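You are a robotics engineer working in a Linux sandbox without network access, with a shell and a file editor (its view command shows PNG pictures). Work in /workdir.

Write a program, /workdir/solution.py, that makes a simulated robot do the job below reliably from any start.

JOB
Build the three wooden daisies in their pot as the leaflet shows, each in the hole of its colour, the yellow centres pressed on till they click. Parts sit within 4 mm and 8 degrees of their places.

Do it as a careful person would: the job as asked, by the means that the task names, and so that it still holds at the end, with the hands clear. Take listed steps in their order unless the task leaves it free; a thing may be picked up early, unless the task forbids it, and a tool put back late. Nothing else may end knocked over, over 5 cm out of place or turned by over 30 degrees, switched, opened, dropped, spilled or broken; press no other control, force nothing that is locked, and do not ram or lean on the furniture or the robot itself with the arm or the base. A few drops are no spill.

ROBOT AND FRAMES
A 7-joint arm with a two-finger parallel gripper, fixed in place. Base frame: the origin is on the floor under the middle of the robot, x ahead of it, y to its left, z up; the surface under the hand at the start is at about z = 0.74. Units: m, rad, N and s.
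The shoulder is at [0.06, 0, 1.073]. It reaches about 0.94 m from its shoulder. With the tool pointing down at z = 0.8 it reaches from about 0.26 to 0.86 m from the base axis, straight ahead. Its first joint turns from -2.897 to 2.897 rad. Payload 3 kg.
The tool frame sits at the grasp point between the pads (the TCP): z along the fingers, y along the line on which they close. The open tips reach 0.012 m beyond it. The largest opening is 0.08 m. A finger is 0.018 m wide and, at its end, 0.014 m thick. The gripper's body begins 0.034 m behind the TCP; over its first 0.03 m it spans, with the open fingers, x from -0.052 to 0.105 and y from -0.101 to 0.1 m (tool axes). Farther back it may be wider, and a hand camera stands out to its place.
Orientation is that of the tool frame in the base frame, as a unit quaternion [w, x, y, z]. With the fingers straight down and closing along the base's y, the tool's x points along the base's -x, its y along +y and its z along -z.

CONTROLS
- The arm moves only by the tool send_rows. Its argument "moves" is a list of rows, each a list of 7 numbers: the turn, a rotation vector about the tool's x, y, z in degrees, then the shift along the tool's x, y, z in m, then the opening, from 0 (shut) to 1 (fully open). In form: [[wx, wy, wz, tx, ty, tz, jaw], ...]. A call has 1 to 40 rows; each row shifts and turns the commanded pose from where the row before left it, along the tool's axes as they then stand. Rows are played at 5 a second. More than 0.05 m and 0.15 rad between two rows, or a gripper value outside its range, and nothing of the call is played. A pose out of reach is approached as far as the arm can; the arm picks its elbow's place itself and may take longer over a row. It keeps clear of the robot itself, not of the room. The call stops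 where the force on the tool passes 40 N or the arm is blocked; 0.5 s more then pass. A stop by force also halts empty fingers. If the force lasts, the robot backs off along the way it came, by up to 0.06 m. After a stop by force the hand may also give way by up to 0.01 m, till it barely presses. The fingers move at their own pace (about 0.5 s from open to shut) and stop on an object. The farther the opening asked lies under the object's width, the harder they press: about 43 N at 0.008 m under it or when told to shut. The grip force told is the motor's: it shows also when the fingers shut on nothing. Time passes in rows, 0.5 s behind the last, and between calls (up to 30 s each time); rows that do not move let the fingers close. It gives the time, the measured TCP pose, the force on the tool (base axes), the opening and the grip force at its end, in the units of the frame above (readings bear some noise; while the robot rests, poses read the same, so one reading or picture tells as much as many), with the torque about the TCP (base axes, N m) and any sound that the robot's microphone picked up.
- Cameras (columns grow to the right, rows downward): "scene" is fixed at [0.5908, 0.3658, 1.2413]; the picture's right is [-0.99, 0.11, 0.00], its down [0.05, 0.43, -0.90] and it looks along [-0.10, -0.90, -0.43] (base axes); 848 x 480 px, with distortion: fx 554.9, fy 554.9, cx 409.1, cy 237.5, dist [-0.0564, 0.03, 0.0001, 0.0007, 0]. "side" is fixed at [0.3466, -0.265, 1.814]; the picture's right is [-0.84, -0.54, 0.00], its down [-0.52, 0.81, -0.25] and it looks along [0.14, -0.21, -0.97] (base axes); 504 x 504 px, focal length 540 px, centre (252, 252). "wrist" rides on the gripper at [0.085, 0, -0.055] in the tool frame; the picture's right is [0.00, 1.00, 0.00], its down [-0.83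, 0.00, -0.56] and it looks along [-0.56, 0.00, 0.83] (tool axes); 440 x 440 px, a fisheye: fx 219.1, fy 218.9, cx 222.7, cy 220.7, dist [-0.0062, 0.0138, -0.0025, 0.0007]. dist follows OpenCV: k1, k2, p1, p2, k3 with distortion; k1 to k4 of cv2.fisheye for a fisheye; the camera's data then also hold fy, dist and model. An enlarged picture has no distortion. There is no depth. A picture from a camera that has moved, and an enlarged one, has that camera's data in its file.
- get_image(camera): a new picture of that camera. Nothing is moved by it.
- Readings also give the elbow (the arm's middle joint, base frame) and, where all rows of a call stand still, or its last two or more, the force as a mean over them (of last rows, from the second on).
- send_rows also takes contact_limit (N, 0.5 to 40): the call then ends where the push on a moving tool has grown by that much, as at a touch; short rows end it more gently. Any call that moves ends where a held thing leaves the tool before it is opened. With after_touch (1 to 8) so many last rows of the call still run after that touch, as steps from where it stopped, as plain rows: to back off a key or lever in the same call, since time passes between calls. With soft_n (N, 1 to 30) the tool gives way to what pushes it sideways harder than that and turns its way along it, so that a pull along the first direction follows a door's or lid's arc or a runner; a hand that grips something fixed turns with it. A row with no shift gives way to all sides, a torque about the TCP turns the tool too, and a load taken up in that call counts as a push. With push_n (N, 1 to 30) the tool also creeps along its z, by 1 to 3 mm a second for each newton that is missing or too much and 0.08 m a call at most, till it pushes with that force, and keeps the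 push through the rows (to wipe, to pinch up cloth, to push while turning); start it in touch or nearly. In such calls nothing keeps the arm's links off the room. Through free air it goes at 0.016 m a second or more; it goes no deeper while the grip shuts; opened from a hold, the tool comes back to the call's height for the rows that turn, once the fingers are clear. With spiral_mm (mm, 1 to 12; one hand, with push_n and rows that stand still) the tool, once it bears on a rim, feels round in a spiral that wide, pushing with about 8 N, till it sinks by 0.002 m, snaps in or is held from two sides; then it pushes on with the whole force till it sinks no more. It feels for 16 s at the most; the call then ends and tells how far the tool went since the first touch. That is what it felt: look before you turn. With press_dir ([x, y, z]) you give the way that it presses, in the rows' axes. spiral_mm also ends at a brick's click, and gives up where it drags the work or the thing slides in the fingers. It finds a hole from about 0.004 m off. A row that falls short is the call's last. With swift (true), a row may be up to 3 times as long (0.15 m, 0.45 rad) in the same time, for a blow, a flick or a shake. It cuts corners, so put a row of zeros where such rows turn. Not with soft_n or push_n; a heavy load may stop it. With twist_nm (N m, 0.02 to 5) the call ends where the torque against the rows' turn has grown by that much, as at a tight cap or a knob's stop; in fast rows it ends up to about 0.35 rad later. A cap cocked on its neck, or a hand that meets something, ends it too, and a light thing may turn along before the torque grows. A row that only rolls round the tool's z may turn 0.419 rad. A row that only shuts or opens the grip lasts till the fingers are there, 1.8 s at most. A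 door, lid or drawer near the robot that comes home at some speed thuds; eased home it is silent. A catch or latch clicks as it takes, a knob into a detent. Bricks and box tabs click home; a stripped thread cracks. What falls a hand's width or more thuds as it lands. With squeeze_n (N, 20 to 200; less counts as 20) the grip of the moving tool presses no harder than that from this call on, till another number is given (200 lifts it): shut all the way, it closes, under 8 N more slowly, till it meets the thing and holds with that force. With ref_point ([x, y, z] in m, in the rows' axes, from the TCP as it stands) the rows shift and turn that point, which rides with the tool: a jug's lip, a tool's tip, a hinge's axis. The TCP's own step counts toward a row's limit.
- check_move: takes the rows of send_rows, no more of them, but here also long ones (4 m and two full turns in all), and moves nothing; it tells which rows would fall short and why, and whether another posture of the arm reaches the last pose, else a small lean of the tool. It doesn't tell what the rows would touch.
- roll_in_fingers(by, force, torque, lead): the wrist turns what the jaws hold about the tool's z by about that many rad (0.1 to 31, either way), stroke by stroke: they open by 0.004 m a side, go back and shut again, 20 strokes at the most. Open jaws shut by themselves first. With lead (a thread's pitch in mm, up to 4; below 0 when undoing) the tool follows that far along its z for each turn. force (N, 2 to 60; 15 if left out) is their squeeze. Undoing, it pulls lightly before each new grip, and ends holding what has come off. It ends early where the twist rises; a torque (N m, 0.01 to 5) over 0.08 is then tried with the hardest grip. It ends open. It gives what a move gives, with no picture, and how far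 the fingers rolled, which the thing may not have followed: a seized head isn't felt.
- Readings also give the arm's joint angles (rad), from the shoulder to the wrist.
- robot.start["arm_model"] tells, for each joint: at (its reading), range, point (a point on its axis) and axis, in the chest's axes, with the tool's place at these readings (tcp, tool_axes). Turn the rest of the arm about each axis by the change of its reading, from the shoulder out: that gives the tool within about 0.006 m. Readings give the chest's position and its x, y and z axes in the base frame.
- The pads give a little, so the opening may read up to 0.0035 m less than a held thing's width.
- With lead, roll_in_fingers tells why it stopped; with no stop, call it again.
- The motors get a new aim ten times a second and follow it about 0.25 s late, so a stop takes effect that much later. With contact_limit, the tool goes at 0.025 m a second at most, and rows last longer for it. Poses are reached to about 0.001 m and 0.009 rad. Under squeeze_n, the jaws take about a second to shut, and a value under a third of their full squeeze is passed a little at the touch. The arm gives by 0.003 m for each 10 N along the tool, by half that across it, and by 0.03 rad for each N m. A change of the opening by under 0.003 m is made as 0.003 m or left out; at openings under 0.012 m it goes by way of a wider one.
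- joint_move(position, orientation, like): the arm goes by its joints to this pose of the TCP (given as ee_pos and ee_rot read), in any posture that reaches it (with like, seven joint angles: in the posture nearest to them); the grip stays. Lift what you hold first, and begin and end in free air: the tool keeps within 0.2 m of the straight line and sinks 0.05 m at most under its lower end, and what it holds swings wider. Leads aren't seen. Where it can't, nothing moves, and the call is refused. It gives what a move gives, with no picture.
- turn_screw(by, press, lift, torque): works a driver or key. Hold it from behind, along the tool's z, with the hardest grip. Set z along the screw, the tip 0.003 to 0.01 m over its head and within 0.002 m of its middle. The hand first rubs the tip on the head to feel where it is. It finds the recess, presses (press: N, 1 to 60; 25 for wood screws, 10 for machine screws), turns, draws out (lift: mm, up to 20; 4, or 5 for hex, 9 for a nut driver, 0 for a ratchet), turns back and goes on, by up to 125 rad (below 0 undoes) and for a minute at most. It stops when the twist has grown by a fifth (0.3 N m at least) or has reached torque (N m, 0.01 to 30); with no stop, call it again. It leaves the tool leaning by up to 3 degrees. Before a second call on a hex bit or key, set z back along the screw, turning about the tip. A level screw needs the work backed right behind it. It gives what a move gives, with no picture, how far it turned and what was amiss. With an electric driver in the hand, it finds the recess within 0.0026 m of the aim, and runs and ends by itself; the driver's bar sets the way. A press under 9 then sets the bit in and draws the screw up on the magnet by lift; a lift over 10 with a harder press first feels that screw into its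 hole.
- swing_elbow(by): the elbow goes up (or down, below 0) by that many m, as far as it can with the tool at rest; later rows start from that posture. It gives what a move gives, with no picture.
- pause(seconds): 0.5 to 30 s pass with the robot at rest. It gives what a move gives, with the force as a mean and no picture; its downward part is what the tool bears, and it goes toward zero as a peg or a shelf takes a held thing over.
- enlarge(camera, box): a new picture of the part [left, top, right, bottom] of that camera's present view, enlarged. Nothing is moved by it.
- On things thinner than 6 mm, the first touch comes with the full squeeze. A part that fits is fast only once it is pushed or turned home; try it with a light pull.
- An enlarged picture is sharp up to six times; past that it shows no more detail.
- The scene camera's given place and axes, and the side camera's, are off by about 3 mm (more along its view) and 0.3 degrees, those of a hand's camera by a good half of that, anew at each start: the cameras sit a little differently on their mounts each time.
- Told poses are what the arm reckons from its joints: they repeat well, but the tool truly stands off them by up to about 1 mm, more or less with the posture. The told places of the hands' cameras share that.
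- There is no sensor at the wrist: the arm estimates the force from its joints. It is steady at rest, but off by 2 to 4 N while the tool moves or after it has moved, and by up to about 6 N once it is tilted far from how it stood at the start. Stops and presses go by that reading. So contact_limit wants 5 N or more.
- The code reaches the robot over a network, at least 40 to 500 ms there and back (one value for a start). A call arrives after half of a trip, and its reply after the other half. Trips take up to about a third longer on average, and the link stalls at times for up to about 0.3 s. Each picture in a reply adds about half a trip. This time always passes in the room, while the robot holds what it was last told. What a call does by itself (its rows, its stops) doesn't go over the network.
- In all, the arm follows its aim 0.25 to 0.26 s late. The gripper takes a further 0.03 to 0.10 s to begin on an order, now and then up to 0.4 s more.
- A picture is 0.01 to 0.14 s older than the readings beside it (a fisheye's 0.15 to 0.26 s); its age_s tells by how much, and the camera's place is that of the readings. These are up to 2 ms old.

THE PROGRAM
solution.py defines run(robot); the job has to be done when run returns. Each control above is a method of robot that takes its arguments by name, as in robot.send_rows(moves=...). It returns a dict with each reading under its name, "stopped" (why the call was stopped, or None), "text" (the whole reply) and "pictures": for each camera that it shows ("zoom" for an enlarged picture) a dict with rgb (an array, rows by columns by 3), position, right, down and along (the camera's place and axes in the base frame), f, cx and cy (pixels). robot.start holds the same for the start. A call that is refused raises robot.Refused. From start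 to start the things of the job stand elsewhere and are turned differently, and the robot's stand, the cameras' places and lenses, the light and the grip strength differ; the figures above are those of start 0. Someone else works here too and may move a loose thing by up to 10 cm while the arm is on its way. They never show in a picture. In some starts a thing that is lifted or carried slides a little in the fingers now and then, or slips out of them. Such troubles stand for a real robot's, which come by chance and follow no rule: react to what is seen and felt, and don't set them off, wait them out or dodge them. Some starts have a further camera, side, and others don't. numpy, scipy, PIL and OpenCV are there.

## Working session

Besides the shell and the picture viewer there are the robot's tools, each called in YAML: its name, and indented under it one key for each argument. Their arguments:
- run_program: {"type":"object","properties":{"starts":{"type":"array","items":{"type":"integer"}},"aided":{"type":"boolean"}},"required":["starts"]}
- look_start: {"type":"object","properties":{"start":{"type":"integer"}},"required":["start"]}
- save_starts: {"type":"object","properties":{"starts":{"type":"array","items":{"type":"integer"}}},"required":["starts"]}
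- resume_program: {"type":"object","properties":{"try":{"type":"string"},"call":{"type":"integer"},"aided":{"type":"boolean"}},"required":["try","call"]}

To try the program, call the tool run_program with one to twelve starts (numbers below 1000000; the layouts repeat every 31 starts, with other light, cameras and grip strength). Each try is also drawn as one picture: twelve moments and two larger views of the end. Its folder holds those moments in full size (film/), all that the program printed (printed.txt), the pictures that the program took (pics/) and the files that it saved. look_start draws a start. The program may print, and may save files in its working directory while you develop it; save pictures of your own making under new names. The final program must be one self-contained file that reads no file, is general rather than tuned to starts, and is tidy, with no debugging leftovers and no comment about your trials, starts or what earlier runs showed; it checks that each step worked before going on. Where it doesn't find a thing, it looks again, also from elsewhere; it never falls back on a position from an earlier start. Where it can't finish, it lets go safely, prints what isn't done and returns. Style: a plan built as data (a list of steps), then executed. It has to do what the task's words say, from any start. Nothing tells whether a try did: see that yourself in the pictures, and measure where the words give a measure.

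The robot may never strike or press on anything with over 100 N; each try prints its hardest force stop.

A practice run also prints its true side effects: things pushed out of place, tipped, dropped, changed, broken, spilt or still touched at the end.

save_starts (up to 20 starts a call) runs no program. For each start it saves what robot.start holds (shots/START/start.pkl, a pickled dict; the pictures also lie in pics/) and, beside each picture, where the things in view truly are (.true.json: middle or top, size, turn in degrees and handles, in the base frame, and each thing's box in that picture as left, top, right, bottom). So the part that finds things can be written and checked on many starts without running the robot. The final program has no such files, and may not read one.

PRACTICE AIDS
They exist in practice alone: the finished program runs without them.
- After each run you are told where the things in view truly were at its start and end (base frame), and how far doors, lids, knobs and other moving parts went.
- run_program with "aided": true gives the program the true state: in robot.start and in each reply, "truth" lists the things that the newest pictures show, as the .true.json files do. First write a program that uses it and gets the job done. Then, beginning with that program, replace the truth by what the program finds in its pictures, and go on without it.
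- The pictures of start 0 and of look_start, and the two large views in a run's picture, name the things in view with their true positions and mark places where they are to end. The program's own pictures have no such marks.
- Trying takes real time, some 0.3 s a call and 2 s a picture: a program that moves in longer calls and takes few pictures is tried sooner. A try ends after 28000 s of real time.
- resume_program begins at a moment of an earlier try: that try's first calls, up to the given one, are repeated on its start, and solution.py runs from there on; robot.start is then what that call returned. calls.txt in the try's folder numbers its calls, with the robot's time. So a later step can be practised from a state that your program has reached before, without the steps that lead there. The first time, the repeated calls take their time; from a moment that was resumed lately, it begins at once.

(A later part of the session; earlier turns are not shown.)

```bash
cd /workdir && sed -n 300,560p dev/p6_job.py; cat dev/dbg.py dev/lib.py dev/reg.py dev/t3.py lg.sh dev/build.sh
```

```text
        self.travel(over)
        views.append(self.mate_view(kind, daisy))
        if kind.is_stem:
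            self.measure_pot(views)
        else:
            self.measure_daisy(daisy, views)

    def thread(self, daisy):
        """Put the held stem into its hole, or the held part on its stem."""
        hand, scene, kind = self.hand, self.scene, self.load
        placings = self.placings(kind, self.grip, self.hold, daisy, scene)
        if not placings or (self.setbacks > 2 and not kind.is_stem):
            self.set_down()
            raise Mishap(f'the {kind.name} has to be taken another way')
        spin = placings[self.setbacks % len(placings)][1]

        def tool_at(height, nudge=(0, 0)):
            tool = scene.seat(kind, daisy) @ upright(height * UP, spin) @ inverse(self.hold)
            return shifted(tool, turn(heading_and_lean(tool)[0] * UP) @ [*nudge, 0])

        def height_of_foot():
            if not self.holding():
                raise Mishap(f'the {kind.name} has left the fingers')
            return (inverse(scene.seat(kind, daisy)) @ hand.tool @ self.hold)[2, 3]

        meet, enter, release = travel_on_stem(kind, self.hold, scene, daisy)
        self.come_to_mate(kind, daisy, tool_at(meet + 16 * MM))
        for mouth in sorted({meet, enter}, reverse=True):
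            for nudge in NUDGES:
                if mouth == meet:
                    self.measure_hold()
                if not hand.feel(tool_at(mouth + 3.5 * MM, nudge)):
                    hand.settle(tool_at(mouth + 3.5 * MM, nudge), self.hold[:3, 3], 0.3 * MM)
                    hand.feel(tool_at(mouth - 5.5 * MM, nudge), stride=2.3 * MM)
                print(f'  nudge {nudge / MM} reached {(height_of_foot() - mouth) / MM:.1f}')
                if height_of_foot() < mouth - 3.5 * MM:
                    break
                hand.shift((mouth + 6 * MM - height_of_foot()) * UP, stride=4 * MM)
            else:
                raise Mishap(f'the {kind.name} did not go in')
        if not kind.is_stem:
            scene.lean(daisy, scene.stack(daisy)[0].pose[:3, 3] + UP)
        hand.feel(tool_at(release - 1.5 * MM, nudge), stride=3 * MM)
        print(f'  reached {height_of_foot() / MM:.1f} of {release / MM:.1f}')
        self.let_go()

    def find_on_seat(self, kind, daisy, views, rises=(0.0,)):
        """Whether the views show a part on its seat, which then counts as built in.

        One that shows so much higher is stuck on the stem, and counts as loose.
        """
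        scene = self.scene
        seat = scene.seat(kind, daisy)
        if kind.is_stem:
            T, score = fit(kind, seat, views, (0.5, 0.5, 1, 0.7, 0.7, 0), 3 * MM, scene.screens(),
                           pivot=HOLE_DEPTH * UP)
        else:
            spins = np.arange(0, 360 / kind.order, 12) * DEG if kind.order and len(rises) > 1 else [0]
            guesses = [seat @ upright(rise * UP, spin) for rise in rises for spin in spins]
            T, score = best_fit(kind, guesses, views, (1, 1, 2, 1, 1, 6), 4 * MM, scene.screens())
        if score < 0.33:
            return False
        spin, sits = spin_of(T) - spin_of(seat), T[2, 3] < seat[2, 3] + 4 * MM
        scene.parts.append(Part(kind, seat @ upright((0, 0, 0), spin), daisy) if sits else Part(kind, T))
        return sits

    def fell_on_seat(self, kind, daisy):
        """Whether a part that went missing over its seat has ended up on it."""
        hand, scene, views = self.hand, self.scene, []
        seat = scene.seat(kind, daisy)
        if kind.name not in self.missing() or np.linalg.norm((self.last_seen - seat[:3, 3])[:2]) > 0.02:
            return False
        meet = travel_on_stem(kind, np.eye(4), scene, daisy)[0]
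        middle = apply(seat, kind.middle + meet / 2 * UP * (not kind.is_stem))
        for side in (-0.7, 0.7):
            if self.look_at(middle, 0.2, side):
                views.append(hand.close_up(middle, kind.radius + meet / 3 + 8 * MM))
        return self.find_on_seat(kind, daisy, views, np.arange(0, meet - 2 * MM, 5 * MM))

    def mount(self, name, daisy):
        kind = KINDS[name]
        if self.load is None:
            if self.last_seen is not None and self.fell_on_seat(kind, daisy):
                return
            self.fetch(kind, daisy)
        self.thread(daisy)
        middle = apply(self.scene.seat(kind, daisy), kind.middle)
        if not self.find_on_seat(kind, daisy, [self.hand.close_up(middle, kind.radius + 8 * MM)]):
            raise Mishap(f'the {name} does not show on its seat')

    def pose_over(self, daisy, depth, opening, liking):
        """The best pose of the tool with its fingertips so deep under the top of a plumb daisy."""
        scene, found = self.scene, []
        stem, *_, centre = scene.stack(daisy)
        room = Room(scene.solids([centre]))
        tips = np.array([*stem.pose[:2, 3], centre.pose[2, 3] + centre.kind.height - depth])
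        for tilt, heading in itertools.product((0, -8, 8), np.arange(0, 360, 15) * DEG):
            axes = tool_axes(heading, tilt * DEG)
            T = pose(tips - TIP_Z * axes[:, 2], axes)
            cost = awkwardness(self.hand.chain, room, T, opening, 0.035)
            found += [] if cost is None else [(cost + abs(tilt) / 20 - liking(T), T)]
        if not found:
            raise Mishap(f'the top of the {daisy} daisy cannot be reached')
        return min(found, key=lambda entry: entry[0])[1]

    def press(self, name, daisy):
        """Press a centre home with the shut fingertips, briskly, and harder each time."""
        hand, scene = self.hand, self.scene
        centres = sum(part.kind.name == name for part in scene.parts if part.daisy)
        tool = self.pose_over(daisy, 1 * MM, 0.0,
                              lambda T: -0.2 * np.linalg.norm(turn_between(hand.tool, T)))
        ready, inward = shifted(tool, 6 * MM * UP), -unit((tool[:3, 3] - hand.chain.shoulder) * [1, 1, 0])
        hand.grip(0.0)
        self.travel(shifted(tool, 20 * MM * UP))
        for force in PRESS_FORCES:
            hand.feel(ready)
            hand.settle(ready, TIP_Z * UP, 0.5 * MM)
            start, depth = hand.aim, force * GIVE + 4 * MM
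            hand.follow([shifted(start, -3 * MM * UP)] + straight(
                shifted(start, -3 * MM * UP), depth * (SWERVE * inward - UP), 5 * MM), contact_limit=force)
            hand.follow(straight(hand.aim, start[:3, 3] + 4 * MM * UP - hand.aim[:3, 3], 6 * MM))
            if hand.clicks >= centres:
                hand.clicks = centres
                hand.shift(15 * MM * UP)
                return
        raise Mishap('the centre did not click')

    def off_plumb(self, daisy):
        stem, *_, centre = self.scene.stack(daisy)
        return (centre.middle() - stem.pose[:3, 3]) * [1, 1, 0]

    def straighten(self, daisy):
        """Stand a daisy up that leans in its hole, by closing the fingers round its centre."""
        hand, off = self.hand, self.off_plumb(daisy)
        width = KINDS['yellow centre'].grips[0].width
        tool = self.pose_over(daisy, 11 * MM, width + 18 * MM, lambda T: 6 * abs(T[:3, 1] @ unit(off)))
        hand.grip(width + 18 * MM)
        self.travel(shifted(tool, 25 * MM * UP))
        if not hand.feel(tool):
            hand.settle(tool, PAD_Z * UP, 0.5 * MM)
            for opening in (width + 8 * MM, width + 4 * MM, width, width + 10 * MM):
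                hand.grip(opening)
        hand.shift(25 * MM * UP, stride=6 * MM)
        self.scene.lean(daisy, self.scene.stack(daisy)[0].pose[:3, 3] + UP)

    def inspect(self):
        """Look at the daisies from two sides, and straighten those that lean."""
        hand, scene = self.hand, self.scene
        for within in PLUMB_WITHIN * np.array([1.0, 1.2, 1.4]):
            views = {daisy: [] for daisy in DAISIES}
            for side in (-0.5, 0.5):
                if self.look_at(scene.pot[:3, 3] + 0.1 * UP, 0.17, side):
                    for daisy in DAISIES:
                        views[daisy].append(hand.close_up(scene.stack(daisy)[-2].middle(), 0.035))
            for daisy in DAISIES:
                self.measure_daisy(daisy, views[daisy])
                print(f'  off plumb {daisy} {self.off_plumb(daisy) / MM}')
            leaning = [daisy for daisy in DAISIES if np.linalg.norm(self.off_plumb(daisy)) > within]
            if not leaning:
                return
            for daisy in leaning:
                self.straighten(daisy)
        raise Mishap('a daisy still leans')

    def make_room(self):
        """Move the parts that could not be taken once the daisies stand."""
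        scene = self.scene
        later = replace(scene, parts=[part for part in scene.parts if not part.kind.is_stem])
        for step in PLAN:
            if step.action == 'mount' and not step.part.startswith(('small', 'yellow')):
                kind = KINDS[step.part]
                later.parts.append(Part(kind, later.seat(kind, step.daisy), step.daisy))
        if self.load is not None:
            self.set_down()
        self.find_missing()
        for part in scene.loose():
            if not part.kind.is_stem and next(self.reachable_grasps(part, later), None) is None:
                choice = self.come_over(self.choices(part, None))
                if choice is not None:
                    self.pick(choice)
                    self.set_down()

    def put_away(self):
        """Get rid of a load: on a free spot, or else as low as it goes where it is."""
        if self.load is not None and self.setbacks < 2:
            self.set_down()
        elif self.load is not None:
            self.hand.shift((TABLE_Z - self.hand.tool[2, 3]) * UP, stride=5 * MM, contact_limit=TOUCH)
            self.let_go()

    def withdraw(self):
        if self.scene.pot is not None and not self.look_at(self.scene.pot[:3, 3], 0.38):
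            raise Mishap('there is no clear way up')

    def recover(self):
        """Back off after a mishap, and forget a load that is gone."""
        hand = self.hand
        self.setbacks += 1
        if self.load is not None and not self.holding():
            self.last_seen, self.load = hand.tool[:3, 3], None
            hand.grip(min(hand.opening + 12 * MM, FULL_OPENING))
        if hand.tool[2, 3] < TABLE_Z + 0.25:
            hand.shift(30 * MM * UP, stride=8 * MM)


# ---------------------------------------------------------------- the job

@dataclass(frozen=True)
class Step:
    action: str
    part: str = None
    daisy: str = None

    def __str__(self):
        words = self.action.replace('_', ' ')
        return f'{words} the {self.part} of the {self.daisy} daisy' if self.part else words


TRIES = 8
DAISIES = ('blue', 'pink', 'white')
PLAN = [
    Step('survey'),
    Step('make_room'),
    *(Step('mount', f'{daisy} stem', daisy) for daisy in DAISIES),
    *(Step('mount', 'leaf sleeve', daisy) for daisy in DAISIES),
    *(Step('mount', f'large {daisy} bloom', daisy) for daisy in DAISIES),
    Step('mount', 'small white bloom', 'pink'),
    Step('mount', 'small pink bloom', 'white'),
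    *(Step(action, 'yellow centre', daisy) for daisy in DAISIES for action in ('mount', 'press')),
    Step('inspect'),
    Step('withdraw'),
]
GIVING_UP = [Step('put_away'), Step('withdraw')]


def carry_out(builder, step):
    """Try a step until it works; tells whether it did."""
    arguments = (step.part, step.daisy) if step.part else ()
    for _ in range(TRIES):
        try:
            getattr(builder, step.action)(*arguments)
            return True
        except (Mishap, builder.hand.robot.Refused) as mishap:
            print(f'{step}: {mishap}')
            builder.recover()
    return False


def run(robot):
    builder = Builder(robot)
    for done, step in enumerate(PLAN):
        if not carry_out(builder, step):
            builder.setbacks = 0
            for last_step in GIVING_UP:
                carry_out(builder, last_step)
            print('Not done:', '; '.join(map(str, PLAN[done:])))
            return
    print('The three daisies are built.')


# ======== practice logging (not part of the final program)
import os, sys, time, pickle
np.set_printoptions(precision=2,suppress=True,linewidth=190)
_LOG=open('log.txt','w'); _T0=time.time(); _N=[0]; _TRUTH={}; _CALLS=[0]
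def log(*a): print(f'[{time.time()-_T0:5.0f} c{_CALLS[0]}]',*a,file=_LOG,flush=True)
_print=print
def print(*a,**k):
    if 'file' in k or not str(a[0]).startswith('  '): _print(*a,**k)
    if 'file' not in k: log('PRINT',*a)
def ps(T): return f"{np.round(T[:3,3]*1000,1)} lean {lean_of(T)/DEG:.1f} spin {spin_of(T)/DEG:.1f}"
def pt(T):
    h,l=heading_and_lean(T); return f"{np.round(T[:3,3]*1000,1)} head {h/DEG:.0f} tilt {-l[1]/DEG:.0f} roll {l[0]/DEG:.0f}"
def overlay(shape,T,view,screens=(),held=False):
    im=np.ascontiguousarray(np.clip(view.rgb,0,255).astype(np.uint8)[:,:,::-1])
    W=view.tool@T if held else T
    ch,outer=outline(shape,W,view,screens,200)
    for (u,v),o in zip(view.project(apply(W,shape.edges[ch,0])),outer):
        cv2.circle(im,(int(u*16),int(v*16)),11,(0,0,255) if o else (0,255,255),-1,cv2.LINE_AA,4)
    return im
def _name(shape): return getattr(shape,'name',None) or [k for k,v in globals().items() if v is shape][0]
def _near(name,p):
    n={'yellow centre':'daisy centre','blue stem':'short stem','pink stem':'medium stem','white stem':'long stem'}.get(name,name)
    c=[t for t in _TRUTH.get('all',[]) if t['name']==n]
    if not c: return ''
    t=min(c,key=lambda t:np.linalg.norm(t['centre']-p)); return f"err {(p-t['centre'])*1000} (true yaw {t['yaw']} tilt {t['tilt']})"
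_PICS={}
class _P(pickle.Pickler):
    def persistent_id(s,o):
        if isinstance(o,View): return ('view',*o.lens['_id'],o.camera,o.tool,o.hand,o._bal)
        if isinstance(o,(Convex,Shape)): return ('obj',GER[id(o)])
_vinit=View.__init__
def _vi(self,picture,camera=None,tool=None,opening=0.0,balance=(1,1,1)):
    _vinit(self,picture,camera,tool,opening,balance); self._bal=balance
View.__init__=_vi
_fit=fit
def fit(shape,guess,views,leeway,reach=4*MM,screens=(),held=False,pivot=None,most=260):
    T,s=_fit(shape,guess,views,leeway,reach,screens,held,pivot,most)
    who=sys._getframe(1).f_code.co_name
    if most>=200 and who not in ('find_leaflet','find_stems','<listcomp>','<dictcomp>','best_fit'): _report(who,shape,guess,views,leeway,reach,screens,held,pivot,T,s)
    return T,s
_best=best_fit
def best_fit(shape,guesses,views,leeway,reach=4*MM,screens=(),held=False,pivot=None):
    T,s=_best(shape,guesses,views,leeway,reach,screens,held,pivot)
    _report(sys._getframe(1).f_code.co_name,shape,guesses[0],views,leeway,reach,screens,held,pivot,T,s); return T,s
def _report(who,shape,guess,views,leeway,reach,screens,held,pivot,T,s):
    if 1:
        _N[0]+=1; name=_name(shape); W=views[-1].tool@T if held and views else T
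        log(f'  fit#{_N[0]} {who} {name}{" held" if held else ""} n={len(views)} score {s:.2f} {ps(T) if not held else T[:3,3]*1000} moved {(T[:3,3]-guess[:3,3])*1000} {turn_between(guess,T)/DEG}',_near(name,apply(W,shape.middle)))
        os.makedirs('fits',exist_ok=True)
        _P(open(f'fits/{_N[0]:03d}.pkl','wb')).dump(dict(shape=shape,guess=guess,views=views,leeway=leeway,reach=reach,screens=list(screens),held=held,pivot=pivot,result=T,score=s,who=who,truth=_TRUTH.get('all')))
        if views: cv2.imwrite(f'fits/{_N[0]:03d}.jpg',np.hstack([overlay(shape,T,v,screens,held) for v in views]))
class _Robot:
    def __init__(s,r): s._r=r; s.start=r.start; s.Refused=r.Refused
    def __getattr__(s,n):
        f=getattr(s._r,n)
        def g(**k):
            _CALLS[0]+=1
            try: r=f(**k)
            except Exception as e: log('REFUSED',n,e); raise
            for c,p in (r.get('pictures') or {}).items(): p['_id']=(_CALLS[0],c)
            if r.get('truth') is not None:
                seen=r['truth']; _TRUTH['all']=seen+[t for t in _TRUTH.get('all',[]) if not any(u['name']==t['name'] and (np.linalg.norm(np.subtract(u['centre'],t['centre']))<.02 or t['name'] not in('daisy centre','leaf sleeve')) for u in seen)]
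            if n=='swing_elbow': log('    swing',np.array(r['ee_pos'])*1000,'q',np.array(r['joint angles']),r['stopped'])
            if n=='send_rows':
                o={a:b for a,b in k.items() if a!='moves'}
                if o or r['stopped'] or r.get('heard') or len(k['moves'])>3: log(f'    rows {len(k["moves"])} {o} ->',np.array(r['ee_pos'])*1000,'F',r['ft_force'],'open',r['opening'],r['finger_force'],'q',np.array(r['joint angles']),(r['stopped'] or '')[:150],r.get('heard') or '')
            return r
        return g
_identify=identify
def identify(sightings,scene,screens):
    t=time.time(); p=_identify(sightings,scene,screens); f=sightings[0]
    log('identify',f.colour,len(sightings),'at',apply(inverse(scene.board),f.middle)*1000,f'area {f.area*1e6:.0f} len {f.length*1000:.0f} ->',p and p.kind.name,f'{time.time()-t:.1f}s')
    if p is None: _N[0]+=1; log(f'  pic#{_N[0]}'); cv2.imwrite(f'fits/{_N[0]:03d}.jpg',np.hstack([np.clip(s.view.rgb,0,255).astype(np.uint8)[:,:,::-1] for s in sightings]))
    return p
_route=route
def route(chain,room,angles,start,goal,skin,low):
    t=time.time(); legs=_route(chain,room,angles,start,goal,skin,low)
    log('  route to',pt(goal),legs and [len(l) for l in legs],legs and [int(T[2,3]*1000) for T in legs[1][::6]],f'{time.time()-t:.1f}s'); return legs
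_choices=Builder.choices
def _ch(self,part,daisy):
    t=time.time(); c=_choices(self,part,daisy)
    log(' choices',part.kind.name,apply(inverse(self.scene.board),part.middle())*1000,len(c),[(float(round(x.cost,1)),round(x.grasp.tilt/DEG),int(x.detour)) for x in c[:4]],f'{time.time()-t:.1f}s'); return c
Builder.choices=_ch
def save_state(b,step):
    os.makedirs('states',exist_ok=True)
    h={k:v for k,v in b.hand.__dict__.items() if k not in('robot','chain','lens')}
    d=dict(hand=h,chain=b.hand.chain.__dict__,lens={k:v for k,v in b.hand.lens.items() if k!='rgb'},scene=dict(pot=b.scene.pot,board=b.scene.board,leaflet=b.scene.leaflet),
           parts=[(p.kind.name,p.pose,p.daisy) for p in b.scene.parts],step=PLAN.index(step) if step in PLAN else -1)
    pickle.dump(d,open(f'states/{_CALLS[0]}.pkl','wb'))
def load_state(robot,d):
    b=Builder.__new__(Builder); b.hand=Hand.__new__(Hand); b.hand.__dict__.update(d['hand']); b.hand.robot=robot
    b.hand.chain=Chain.__new__(Chain); b.hand.chain.__dict__.update(d['chain']); b.hand.lens=dict(d['lens'],rgb=np.zeros((440,440,3),np.uint8))
    b.scene=Scene(**d['scene'],parts=[Part(KINDS[n],T,da) for n,T,da in d['parts']]); b.load=b.grip=b.hold=b.last_seen=None
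    return b
_carry=carry_out
def carry_out(builder,step):
    log('=== STEP',step); save_state(builder,step); r=_carry(builder,step); sc=builder.scene
    if step.action=='survey' and r: pickle.dump(dict(pot=sc.pot,board=sc.board,leaflet=sc.leaflet,parts=[(p.kind.name,p.pose) for p in sc.parts]),open('scene.pkl','wb'))
    return r
_run=run
def run(robot):
    try: (globals().get('experiment') or _run)(_Robot(robot))
    except Exception:
        import traceback; log(traceback.format_exc()); raise
"""offline helpers: exec the program parts, load pictures and replay logged fits"""
import glob,json,pickle,sys,time,os
_src=''.join(open(f).read() for f in sorted(glob.glob('/workdir/dev/p[0-9]*.py')))
exec(compile(_src,'sol','exec'),globals())
exec(open('/workdir/dev/vis.py').read(),globals())
exec(open('/workdir/dev/reg.py').read(),globals())
def picture(run,n,cam='zoom'):
    # n = the dbg call number (as in log.txt and calls.txt)
    calls=[int(l.split()[0]) for l in open(f'{run}/calls.txt') if l.split()[-1] in('enlarge','get_image')]
    files=sorted((f for f in os.listdir(f'{run}/pics') if f.endswith('.png') and not f.startswith('000_')),key=lambda f:int(f.split('_')[0]))
    f=f'{run}/pics/'+files[calls.index(n)]
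    p=json.load(open(f[:-3]+'json')); p['rgb']=cv2.imread(f)[:,:,::-1]; return p
def load_fit(run,n):
    class U(pickle.Unpickler):
        def persistent_load(s,k):
            if k[0]=='obj': return REG[k[1]]
            _,num,cam,camera,tool,hand,bal=k
            v=View(picture(run,num,cam),camera,tool,0.0,bal); v.hand=hand; return v
    return U(open(f'{run}/fits/{n:03d}.pkl','rb')).load()
REG={}
for _n,_s in [*KINDS.items(),('POT',POT),('BOARD',BOARD),('LEAFLET',LEAFLET),('TIPS',OPEN_FINGERTIPS)]:
    REG[_n]=_s
    for _a in ('pieces','bulk'):
        for _i,_p in enumerate(getattr(_s,_a)): REG[f'{_n}.{_a}.{_i}']=_p
for _i,_p in enumerate(PALM+FINGERS[1]+FINGERS[-1]+[WALL]): REG[f'hand.{_i}']=_p
GER={id(v):k for k,v in REG.items()}
exec(open('/workdir/dev/lib.py').read())
run=sys.argv[1]
for f in sorted(glob.glob(run+'/fits/*.pkl')):
    n=int(f[-7:-4]); d=load_fit(run,n)
    if d['who'] not in sys.argv[2:]: continue
    T,s=fit(d['shape'],d['guess'],d['views'],d['leeway'],d['reach'],d['screens'],d['held'],d['pivot'])
    print(n,d['who'],getattr(d['shape'],'name',''),f"{d['score']:.2f} -> {s:.2f}",(T[:3,3]-d['result'][:3,3])*1000)
#!/bin/bash
# lg.sh run from-pattern [to-pattern]: condensed log
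awk -v a="$2" -v b="${3:-ZZZZ}" '$0~a{on=1} on&&$0~b&&!($0~a){exit} on' /workdir/runs/$1*/log.txt | grep -v "route to.*\]\|squeeze_n.*\]  $\|rows .* {} .*\]  $" | sed 's/np.float64//g; s/ q \[[^]]*\]//; s/contact_limit/cl/; s/  */ /g; s/(true yaw/(yaw/' | cut -c1-${W:-200}
#!/bin/bash
# usage: dev/build.sh [dbg] [extra file]
cd /workdir; cat dev/p[0-9]*.py $2 > solution.py; [ "$1" = dbg ] && cat dev/reg.py dev/dbg.py >> solution.py; python3 -c "import ast;ast.parse(open('solution.py').read())"; wc -l solution.py
```

```bash
cd /workdir && ls runs | tail -20; ./lg.sh 017_start9 "STEP survey" "STEP make room" | grep -v "rows" | tail -50
```

```text
008_start1
009_start1
010_start1
011_start1
012_start4
013_start4
014_start14
014_start2
014_start3
014_start7
015_start7
016_start7
017_start0
017_start1
017_start16
017_start19
017_start2
017_start6
017_start7
017_start9
[ 0 c0] === STEP survey
[ 2 c3] fit#1 find_pot POT n=1 score 0.79 [629.6 -78.9 806.7] lean 0.0 spin -89.9 moved [-0.2 0.87 1.68] [-0. 0. 0.59] 
[ 5 c6] fit#2 measure_mount OPEN_FINGERTIPS n=2 score 0.75 [ 619.9 -208.5 1054.6] lean 164.8 spin -19.7 moved [ 0.18 -0.99 2.25] [-0. 0. 0.] 
[ 13 c20] fit#3 survey POT n=3 score 0.76 [629.3 -78.8 804.1] lean 0.0 spin -89.9 moved [-0.25 0.11 -2.62] [-0. 0. -0.03] 
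[ 14 c20] fit#4 survey BOARD n=3 score 0.61 [648.5 -78.8 748.1] lean 0.0 spin -89.9 moved [-0.85 0.01 -0. ] [-0. 0. 0.02] 
[ 46 c53] fit#5 refit large blue bloom n=3 score 0.48 [ 778.3 -137.3 748.3] lean 0.4 spin 26.5 moved [-1.47 -1.19 1.33] [-0.1 0.6 -0.16] err [-0.66 1.69 -0.72] (yaw -154.0 tilt 0)
[ 47 c53] fit#6 refit large blue bloom n=3 score 0.47 [ 778.4 -137.4 748.3] lean 0.0 spin 26.5 moved [ 0.06 -0.1 0.19] [ 0. 0. -0.06] err [-0.62 1.64 -0.75] (yaw -154.0 tilt 0)
[ 47 c53] identify blue 3 at [ 59.75 129.18 8. ] area 2750 len 64 -> large blue bloom 9.4s
[ 48 c53] fit#7 refit large pink bloom n=2 score 0.54 [ 743.5 -481.3 744.9] lean 0.4 spin 23.0 moved [ 0.06 -0.04 -0.01] [-0.15 -0.15 0.01] err [ 1.41 -0.29 -4.08] (yaw 23.0 tilt 0)
[ 49 c53] fit#8 refit large pink bloom n=2 score 0.42 [ 742. -479.5 747.9] lean 0.2 spin 22.9 moved [ 0.38 -2.1 -0.23] [ 0.37 0.22 -0.05] err [ 0.03 1.51 -1.12] (yaw 23.0 tilt 0)
[ 49 c53] fit#9 refit large pink bloom n=2 score 0.46 [ 742.4 -479.9 747.1] lean 0.0 spin 22.9 moved [ 0.33 -0.48 -0.93] [ 0. -0. -0.07] err [ 0.37 1.05 -1.87] (yaw 23.0 tilt 0)
[ 49 c53] identify pink 2 at [398.34 91.97 8. ] area 2747 len 65 -> large pink bloom 2.2s
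[ 52 c53] fit#10 refit large white bloom n=2 score 0.64 [ 749.8 -345.8 746.6] lean 0.5 spin 26.3 moved [-0.06 0.04 0.14] [-0.05 -0.05 0.06] err [ 0.78 1.14 -2.43] (yaw 26.0 tilt 0)
[ 52 c53] fit#11 refit large white bloom n=2 score 0.58 [ 749.3 -345.6 747.9] lean 0.7 spin 26.2 moved [ 0.24 -0.04 -0.28] [-0.19 -0.08 -0.11] err [ 0.24 1.38 -1.15] (yaw 26.0 tilt 0)
[ 53 c53] fit#12 refit large white bloom n=2 score 0.61 [ 749.5 -345.7 747.2] lean 0.0 spin 26.2 moved [ 0.13 -0.11 -0.84] [-0. -0. -0.01] err [ 0.45 1.27 -1.78] (yaw 26.0 tilt 0)
[ 53 c53] identify white 2 at [279.66 92.07 8. ] area 1156 len 56 -> large white bloom 3.9s
[ 75 c53] fit#13 refit small pink bloom n=2 score 0.38 [ 635. -323.9 760.6] lean 179.4 spin 111.7 moved [ 0.01 -0.07 -0.07] [-0.36 0.01 -0.05] err [ 0.04 1.1 -2.36] (yaw -90.0 tilt 0)
[ 75 c53] identify pink 2 at [245.72 -14.43 8. ] area 1370 len 44 -> small pink bloom 22.3s
[ 94 c53] fit#14 refit leaf sleeve n=2 score 0.50 [659.6 188.1 749.9] lean 0.6 spin 166.5 moved [-0.07 -0. -0.03] [ 0.07 -0.18 -0.01] err [-1.46 1.02 0.94] (yaw 167.0 tilt 0)
[ 94 c53] fit#15 refit leaf sleeve n=2 score 0.47 [659.7 188.1 749.3] lean 0.0 spin 166.5 moved [ 0.03 -0.05 1.26] [-0. -0. 0.01] err [-1.34 1.06 0.32] (yaw 167.0 tilt 0)
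[ 94 c53] identify green 2 at [-265.25 16.26 8. ] area 898 len 56 -> leaf sleeve 18.9s
[ 96 c53] fit#16 refit small white bloom n=2 score 0.78 [ 634.9 -238.6 753.6] lean 0.4 spin 0.1 moved [ 0.02 -0.03 -0.02] [-0.11 -0.01 -0.06] err [-0.15 1.38 -1.44] (yaw -90.0 tilt 0)
[ 96 c53] fit#17 refit small white bloom n=2 score 0.78 [ 634.8 -238.6 753.6] lean 0.0 spin 0.1 moved [-0.04 -0.03 -0.43] [ 0. -0. -0.08] err [-0.17 1.38 -1.36] (yaw -90.0 tilt 0)
[ 97 c53] identify white 2 at [163.97 -13.66 8. ] area 986 len 39 -> small white bloom 2.3s
[ 99 c53] fit#18 refit leaf sleeve n=2 score 0.63 [ 665.7 -199.3 748.2] lean 0.6 spin -178.0 moved [ 0.01 -0. -0. ] [0.01 0.03 0.01] err [-0.38 1.56 -0.77] (yaw 2.0 tilt 0)
[ 99 c53] fit#19 refit leaf sleeve n=2 score 0.62 [ 665.6 -199.5 748.2] lean 0.0 spin -178.0 moved [-0.12 -0.15 0.12] [-0. 0. -0.06] err [-0.42 1.52 -0.82] (yaw 2.0 tilt 0)
[ 99 c53] identify green 2 at [123.78 18.93 8. ] area 916 len 54 -> leaf sleeve 2.4s
[ 113 c53] identify green 2 at [-102.07 136.71 8. ] area 925 len 48 -> None 14.3s
[ 113 c53] pic#20
[ 119 c53] identify white 1 at [-368.84 -262.21 8. ] area 767 len 50 -> None 6.1s
[ 119 c53] pic#21
[ 123 c53] identify white 1 at [-122.23 -246.3 8. ] area 601 len 38 -> None 3.5s
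[ 123 c53] pic#22
[ 124 c53] fit#23 refit yellow centre n=2 score 0.55 [469.5 158.7 740.6] lean 5.6 spin 10.1 moved [ 0.01 -0.01 0.05] [0.03 0.18 4.95] err [-0.77 0.84 1.03] (yaw -59.0 tilt 0)
[ 124 c53] fit#24 refit yellow centre n=2 score 0.51 [470. 158.8 740.1] lean 0.0 spin 9.9 moved [0.52 0.08 1.01] [-0. 0. -0.19] err [-0.97 0.78 0.57] (yaw -59.0 tilt 0)
[ 124 c53] identify yellow 2 at [-236.99 -177.81 8. ] area 252 len 17 -> yellow centre 1.4s
[ 126 c53] fit#25 refit yellow centre n=2 score 0.72 [539.3 71. 748.6] lean 2.8 spin 2.3 moved [ 0.01 -0.03 0.01] [-0.32 -0.04 0.41] err [-0.88 1.32 0.05] (yaw -90.0 tilt 0)
[ 126 c53] fit#26 refit yellow centre n=2 score 0.72 [539.2 71.2 748.5] lean 0.0 spin 2.0 moved [-0.11 0.22 0.43] [-0. -0. -0.3] err [-0.83 1.22 -0.01] (yaw -90.0 tilt 0)
[ 126 c53] identify yellow 2 at [-149.85 -109.88 8. ] area 223 len 17 -> yellow centre 1.4s
[ 127 c53] fit#27 refit yellow centre n=1 score 0.81 [554.9 308.3 748.5] lean 2.2 spin 0.4 moved [0. 0. 0.03] [ 0.15 -0.05 0.04] err [-1.24 1.01 -0.02] (yaw 69.0 tilt 0)
[ 127 c53] fit#28 refit yellow centre n=1 score 0.81 [554.9 308.3 748. ] lean 0.0 spin 0.3 moved [-0.01 0.01 -0.02] [ 0. -0. -0.11] err [-1.13 1.28 -0.45] (yaw 69.0 tilt 0)
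[ 127 c53] identify yellow 1 at [-384.54 -94.11 8. ] area 281 len 19 -> yellow centre 1.1s
[ 154 c63] fit#29 refit leaf sleeve n=1 score 0.69 [782.3 32.6 749.3] lean 0.3 spin 88.8 moved [ 0.02 -0.01 -0.09] [0.03 0.02 0.06] err [-1.62 0.6 0.25] (yaw -91.0 tilt 0)
[ 154 c63] fit#30 refit leaf sleeve n=1 score 0.68 [782.8 32.5 748.3] lean 0.0 spin 88.7 moved [ 0.42 -0.12 0.19] [ 0. -0. -0.09] err [-1.24 0.53 -0.75] (yaw -91.0 tilt 0)
[ 154 c63] identify green 1 at [-110.66 137.59 8. ] area 893 len 56 -> leaf sleeve 1.2s
```

```bash
cd /workdir && W=220 ./lg.sh 017_start9 "STEP mount the small pink" | grep -v "rows" | head -70
```

```text
[ 726 c363] === STEP mount the small pink bloom of the white daisy
[ 727 c363] choices small pink bloom [245.12 -13.81 8.58] 0 [] 0.9s
[ 727 c363] PRINT mount the small pink bloom of the white daisy: no small pink bloom can be reached
[ 741 c370] identify pink 2 at [245.49 -13.67 8. ] area 1163 len 40 -> None 6.2s
[ 741 c370] pic#98
[ 765 c384] fit#99 refit small pink bloom n=2 score 0.32 [ 635.2 -324. 760.6] lean 179.6 spin 129.7 moved [-0.01 -0. 0.03] [-0.03 0.15 -0.08] err [ 0.21 1.01 -2.41] (yaw -90.0 tilt 0)
[ 765 c384] identify pink 2 at [246.23 -13.92 8. ] area 1382 len 44 -> None 4.1s
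[ 765 c384] pic#100
[ 782 c394] fit#101 refit small pink bloom n=2 score 0.30 [ 634.1 -324.2 763.4] lean 178.7 spin -161.3 moved [-0.06 0.01 -0.09] [-0.44 -0.34 -0.1 ] err [-0.89 0.93 0.43] (yaw -90.0 tilt 0)
[ 782 c394] identify pink 2 at [244.39 -13.77 8. ] area 1307 len 43 -> None 4.0s
[ 782 c394] pic#102
[ 807 c409] identify pink 3 at [245.04 -11.08 8. ] area 1336 len 44 -> None 3.7s
[ 807 c409] pic#103
[ 807 c409] PRINT mount the small pink bloom of the white daisy: no small pink bloom can be found
[ 824 c416] fit#104 refit small pink bloom n=2 score 0.29 [ 635.2 -324.2 752. ] lean 0.8 spin 45.0 moved [ 0.03 0.08 -0.18] [ 0.55 -0.26 0.04] err [ 0.17 0.82 -2.99] (yaw -90.0 tilt 0)
[ 824 c416] fit#105 refit small pink bloom n=2 score 0.29 [ 634.5 -324.2 753.8] lean 0.0 spin 44.9 moved [-0.68 -0.01 -0.3 ] [-0. -0. -0.07] err [-0.47 0.77 -1.23] (yaw -90.0 tilt 0)
[ 824 c416] identify pink 2 at [246.17 -13.85 8. ] area 1161 len 40 -> None 5.5s
[ 824 c416] pic#106
[ 848 c430] fit#107 refit small pink bloom n=2 score 0.32 [ 635. -323.9 753.1] lean 0.7 spin 0.2 moved [ 0.03 0. -0.1 ] [ 0.32 -0.34 0.03] err [ 0.02 1.03 -1.89] (yaw -90.0 tilt 0)
[ 849 c430] fit#108 refit small pink bloom n=2 score 0.34 [ 634.9 -323.9 753.6] lean 0.0 spin 0.1 moved [-0.1 0.03 -0.51] [-0. 0. -0.05] err [-0.05 1.1 -1.44] (yaw -90.0 tilt 0)
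[ 849 c430] identify pink 2 at [246.43 -14.1 8. ] area 1377 len 44 -> None 4.0s
[ 849 c430] pic#109
[ 867 c440] fit#110 refit small pink bloom n=2 score 0.32 [ 634.2 -324. 754.7] lean 1.0 spin 0.1 moved [0.02 0.03 0.04] [ 0.15 0.03 -0.01] err [-0.83 0.95 -0.28] (yaw -90.0 tilt 0)
[ 867 c440] fit#111 refit small pink bloom n=2 score 0.32 [ 634.2 -324.1 754.5] lean 0.0 spin 0.0 moved [-0.03 -0.1 0.45] [ 0. -0. -0.06] err [-0.85 0.92 -0.48] (yaw -90.0 tilt 0)
[ 868 c440] identify pink 2 at [244.48 -13.83 8. ] area 1292 len 44 -> None 4.2s
[ 868 c440] pic#112
[ 895 c455] identify pink 3 at [244.81 -11.17 8. ] area 1318 len 44 -> None 3.9s
[ 895 c455] pic#113
[ 895 c455] PRINT mount the small pink bloom of the white daisy: no small pink bloom can be found
[ 910 c462] identify pink 2 at [246.15 -13.79 8. ] area 1168 len 39 -> None 4.4s
[ 910 c462] pic#114
[ 933 c476] identify pink 2 at [246.06 -13.87 8. ] area 1375 len 44 -> None 4.1s
[ 933 c476] pic#115
[ 950 c486] fit#116 refit small pink bloom n=2 score 0.30 [ 634.2 -324. 762.7] lean 178.2 spin 170.7 moved [0.01 0.02 0.17] [0.59 0.23 0.05] err [-0.78 1.09 -0.34] (yaw -90.0 tilt 0)
[ 950 c486] identify pink 2 at [244.55 -13.87 8. ] area 1307 len 44 -> None 4.5s
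[ 950 c486] pic#117
[ 979 c501] identify pink 3 at [245.02 -11.16 8. ] area 1343 len 44 -> None 7.4s
[ 979 c501] pic#118
[ 979 c501] PRINT mount the small pink bloom of the white daisy: no small pink bloom can be found
[ 995 c508] identify pink 2 at [246.25 -13.78 8. ] area 1172 len 39 -> None 5.2s
[ 995 c508] pic#119
[ 1017 c522] fit#120 refit small pink bloom n=2 score 0.33 [ 635. -324.3 760.4] lean 179.7 spin -173.3 moved [-0. -0.09 -0.14] [-0.7 -0.21 -0.02] err [ 0.02 0.71 -2.56] (yaw -90.0 tilt 0)
[ 1017 c522] identify pink 2 at [246.16 -14.26 8. ] area 1382 len 45 -> None 4.2s
[ 1017 c522] pic#121
[ 1034 c532] identify pink 2 at [244.71 -14.15 8. ] area 1294 len 45 -> None 4.0s
[ 1034 c532] pic#122
[ 1059 c547] identify pink 3 at [244.89 -11.19 8. ] area 1328 len 44 -> None 4.3s
[ 1059 c547] pic#123
[ 1059 c547] PRINT mount the small pink bloom of the white daisy: no small pink bloom can be found
[ 1073 c554] identify pink 2 at [246.07 -13.61 8. ] area 1177 len 39 -> None 4.6s
[ 1073 c554] pic#124
[ 1096 c568] fit#125 refit small pink bloom n=2 score 0.32 [ 635.3 -324.3 752.1] lean 0.6 spin 45.2 moved [-0.06 -0.01 0.08] [ 0.37 0.46 -0.06] err [ 0.3 0.71 -2.89] (yaw -90.0 tilt 0)
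[ 1096 c568] fit#126 refit small pink bloom n=2 score 0.31 [ 635.1 -324.1 753.2] lean 0.0 spin 45.2 moved [-0.2 0.14 -0.9 ] [-0. 0. -0.08] err [ 0.14 0.87 -1.83] (yaw -90.0 tilt 0)
[ 1096 c568] identify pink 2 at [246.1 -14.25 8. ] area 1395 len 44 -> None 4.8s
[ 1096 c568] pic#127
[ 1113 c578] identify pink 2 at [244.36 -14.09 8. ] area 1312 len 44 -> None 4.3s
[ 1113 c578] pic#128
[ 1138 c593] identify pink 3 at [244.99 -11.13 8. ] area 1334 len 44 -> None 4.2s
[ 1138 c593] pic#129
[ 1138 c593] PRINT mount the small pink bloom of the white daisy: no small pink bloom can be found
[ 1152 c600] identify pink 2 at [245.45 -14.05 8. ] area 1159 len 40 -> None 4.6s
[ 1152 c600] pic#130
[ 1173 c614] fit#131 refit small pink bloom n=2 score 0.35 [ 634.7 -324.1 760.8] lean 179.4 spin 120.7 moved [-0.01 -0.02 -0.03] [-0.03 0.04 -0. ] err [-0.24 0.96 -2.22] (yaw -90.0 tilt 0)
[ 1173 c614] identify pink 2 at [246.33 -14.22 8. ] area 1402 len 43 -> None 4.3s
[ 1173 c614] pic#132
[ 1190 c624] fit#133 refit small pink bloom n=2 score 0.31 [ 633.9 -324. 755.4] lean 1.2 spin -0.0 moved [-0.02 0. 0.02] [-0.03 0.19 0.04] err [-1.09 0.88 0.42] (yaw -90.0 tilt 0)
[ 1190 c624] fit#134 refit small pink bloom n=2 score 0.29 [ 633.9 -324.1 754.9] lean 0.0 spin -0.1 moved [ 0.01 -0.04 0.87] [ 0. -0. -0.07] err [-1.06 0.92 -0.06] (yaw -90.0 tilt 0)
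[ 1190 c624] identify pink 2 at [244.46 -13.83 8. ] area 1294 len 43 -> None 4.1s
[ 1190 c624] pic#135
[ 1209 c638] PRINT mount the small pink bloom of the white daisy: the arm stopped on its way: it fell short
```

```bash
cd /workdir && cat mt.py dev/vis.py; python3 mt.py /tmp/a.png 1 1400 runs/017_start9/fits/013.jpg runs/017_start9/fits/108.jpg
```

```text
import sys, cv2, numpy as np
# mt.py out ncol size files...
out,n,w=sys.argv[1],int(sys.argv[2]),int(sys.argv[3]); ims=[]
for f in sys.argv[4:]:
    im=cv2.imread(f); h=int(round(im.shape[0]*w/im.shape[1])); im=cv2.resize(im,(w,h),interpolation=cv2.INTER_AREA if w<im.shape[1] else cv2.INTER_CUBIC)
    cv2.putText(im,f.split('/')[-1][:-4],(3,14),0,0.45,(0,0,255),1); ims.append(im)
H=max(i.shape[0] for i in ims); ims=[np.pad(i,((0,H-i.shape[0]),(0,0),(0,0))) for i in ims]
while len(ims)%n: ims.append(np.zeros_like(ims[0]))
cv2.imwrite(out,np.vstack([np.hstack(ims[i:i+n]) for i in range(0,len(ims),n)]))
import pickle,sys,time,os
np.set_printoptions(precision=4,suppress=True,linewidth=170)
def overlay(shape,T,view,screens=(),held=False,scale=1,im=None):
    if im is None: im=cv2.resize(np.clip(view.rgb,0,255).astype(np.uint8)[:,:,::-1],None,fx=scale,fy=scale,interpolation=cv2.INTER_CUBIC)
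    W=view.tool@T if held else T
    ch,outer=outline(shape,W,view,screens,300)
    for (u,v),o in zip(view.project(apply(W,shape.edges[ch,0])),outer):
        cv2.circle(im,(int(((u+.5)*scale-.5)*16),int(((v+.5)*scale-.5)*16)),12*scale,(0,0,255) if o else (0,255,255),-1,cv2.LINE_AA,4)
    return im
def tile(ims,n,w=None):
    if w: ims=[cv2.resize(i,(w,int(i.shape[0]*w/i.shape[1])),interpolation=cv2.INTER_AREA) for i in ims]
    H=max(i.shape[0] for i in ims);W=max(i.shape[1] for i in ims); ims=[np.pad(i,((0,H-i.shape[0]),(0,W-i.shape[1]),(0,0))) for i in ims]
    while len(ims)%n: ims.append(np.zeros_like(ims[0]))
    return np.vstack([np.hstack(ims[i:i+n]) for i in range(0,len(ims),n)])
def ps(T): return f"{np.round(T[:3,3]*1000,2)} lean {lean_of(T)/DEG:.1f} spin {spin_of(T)/DEG:.1f}"
```

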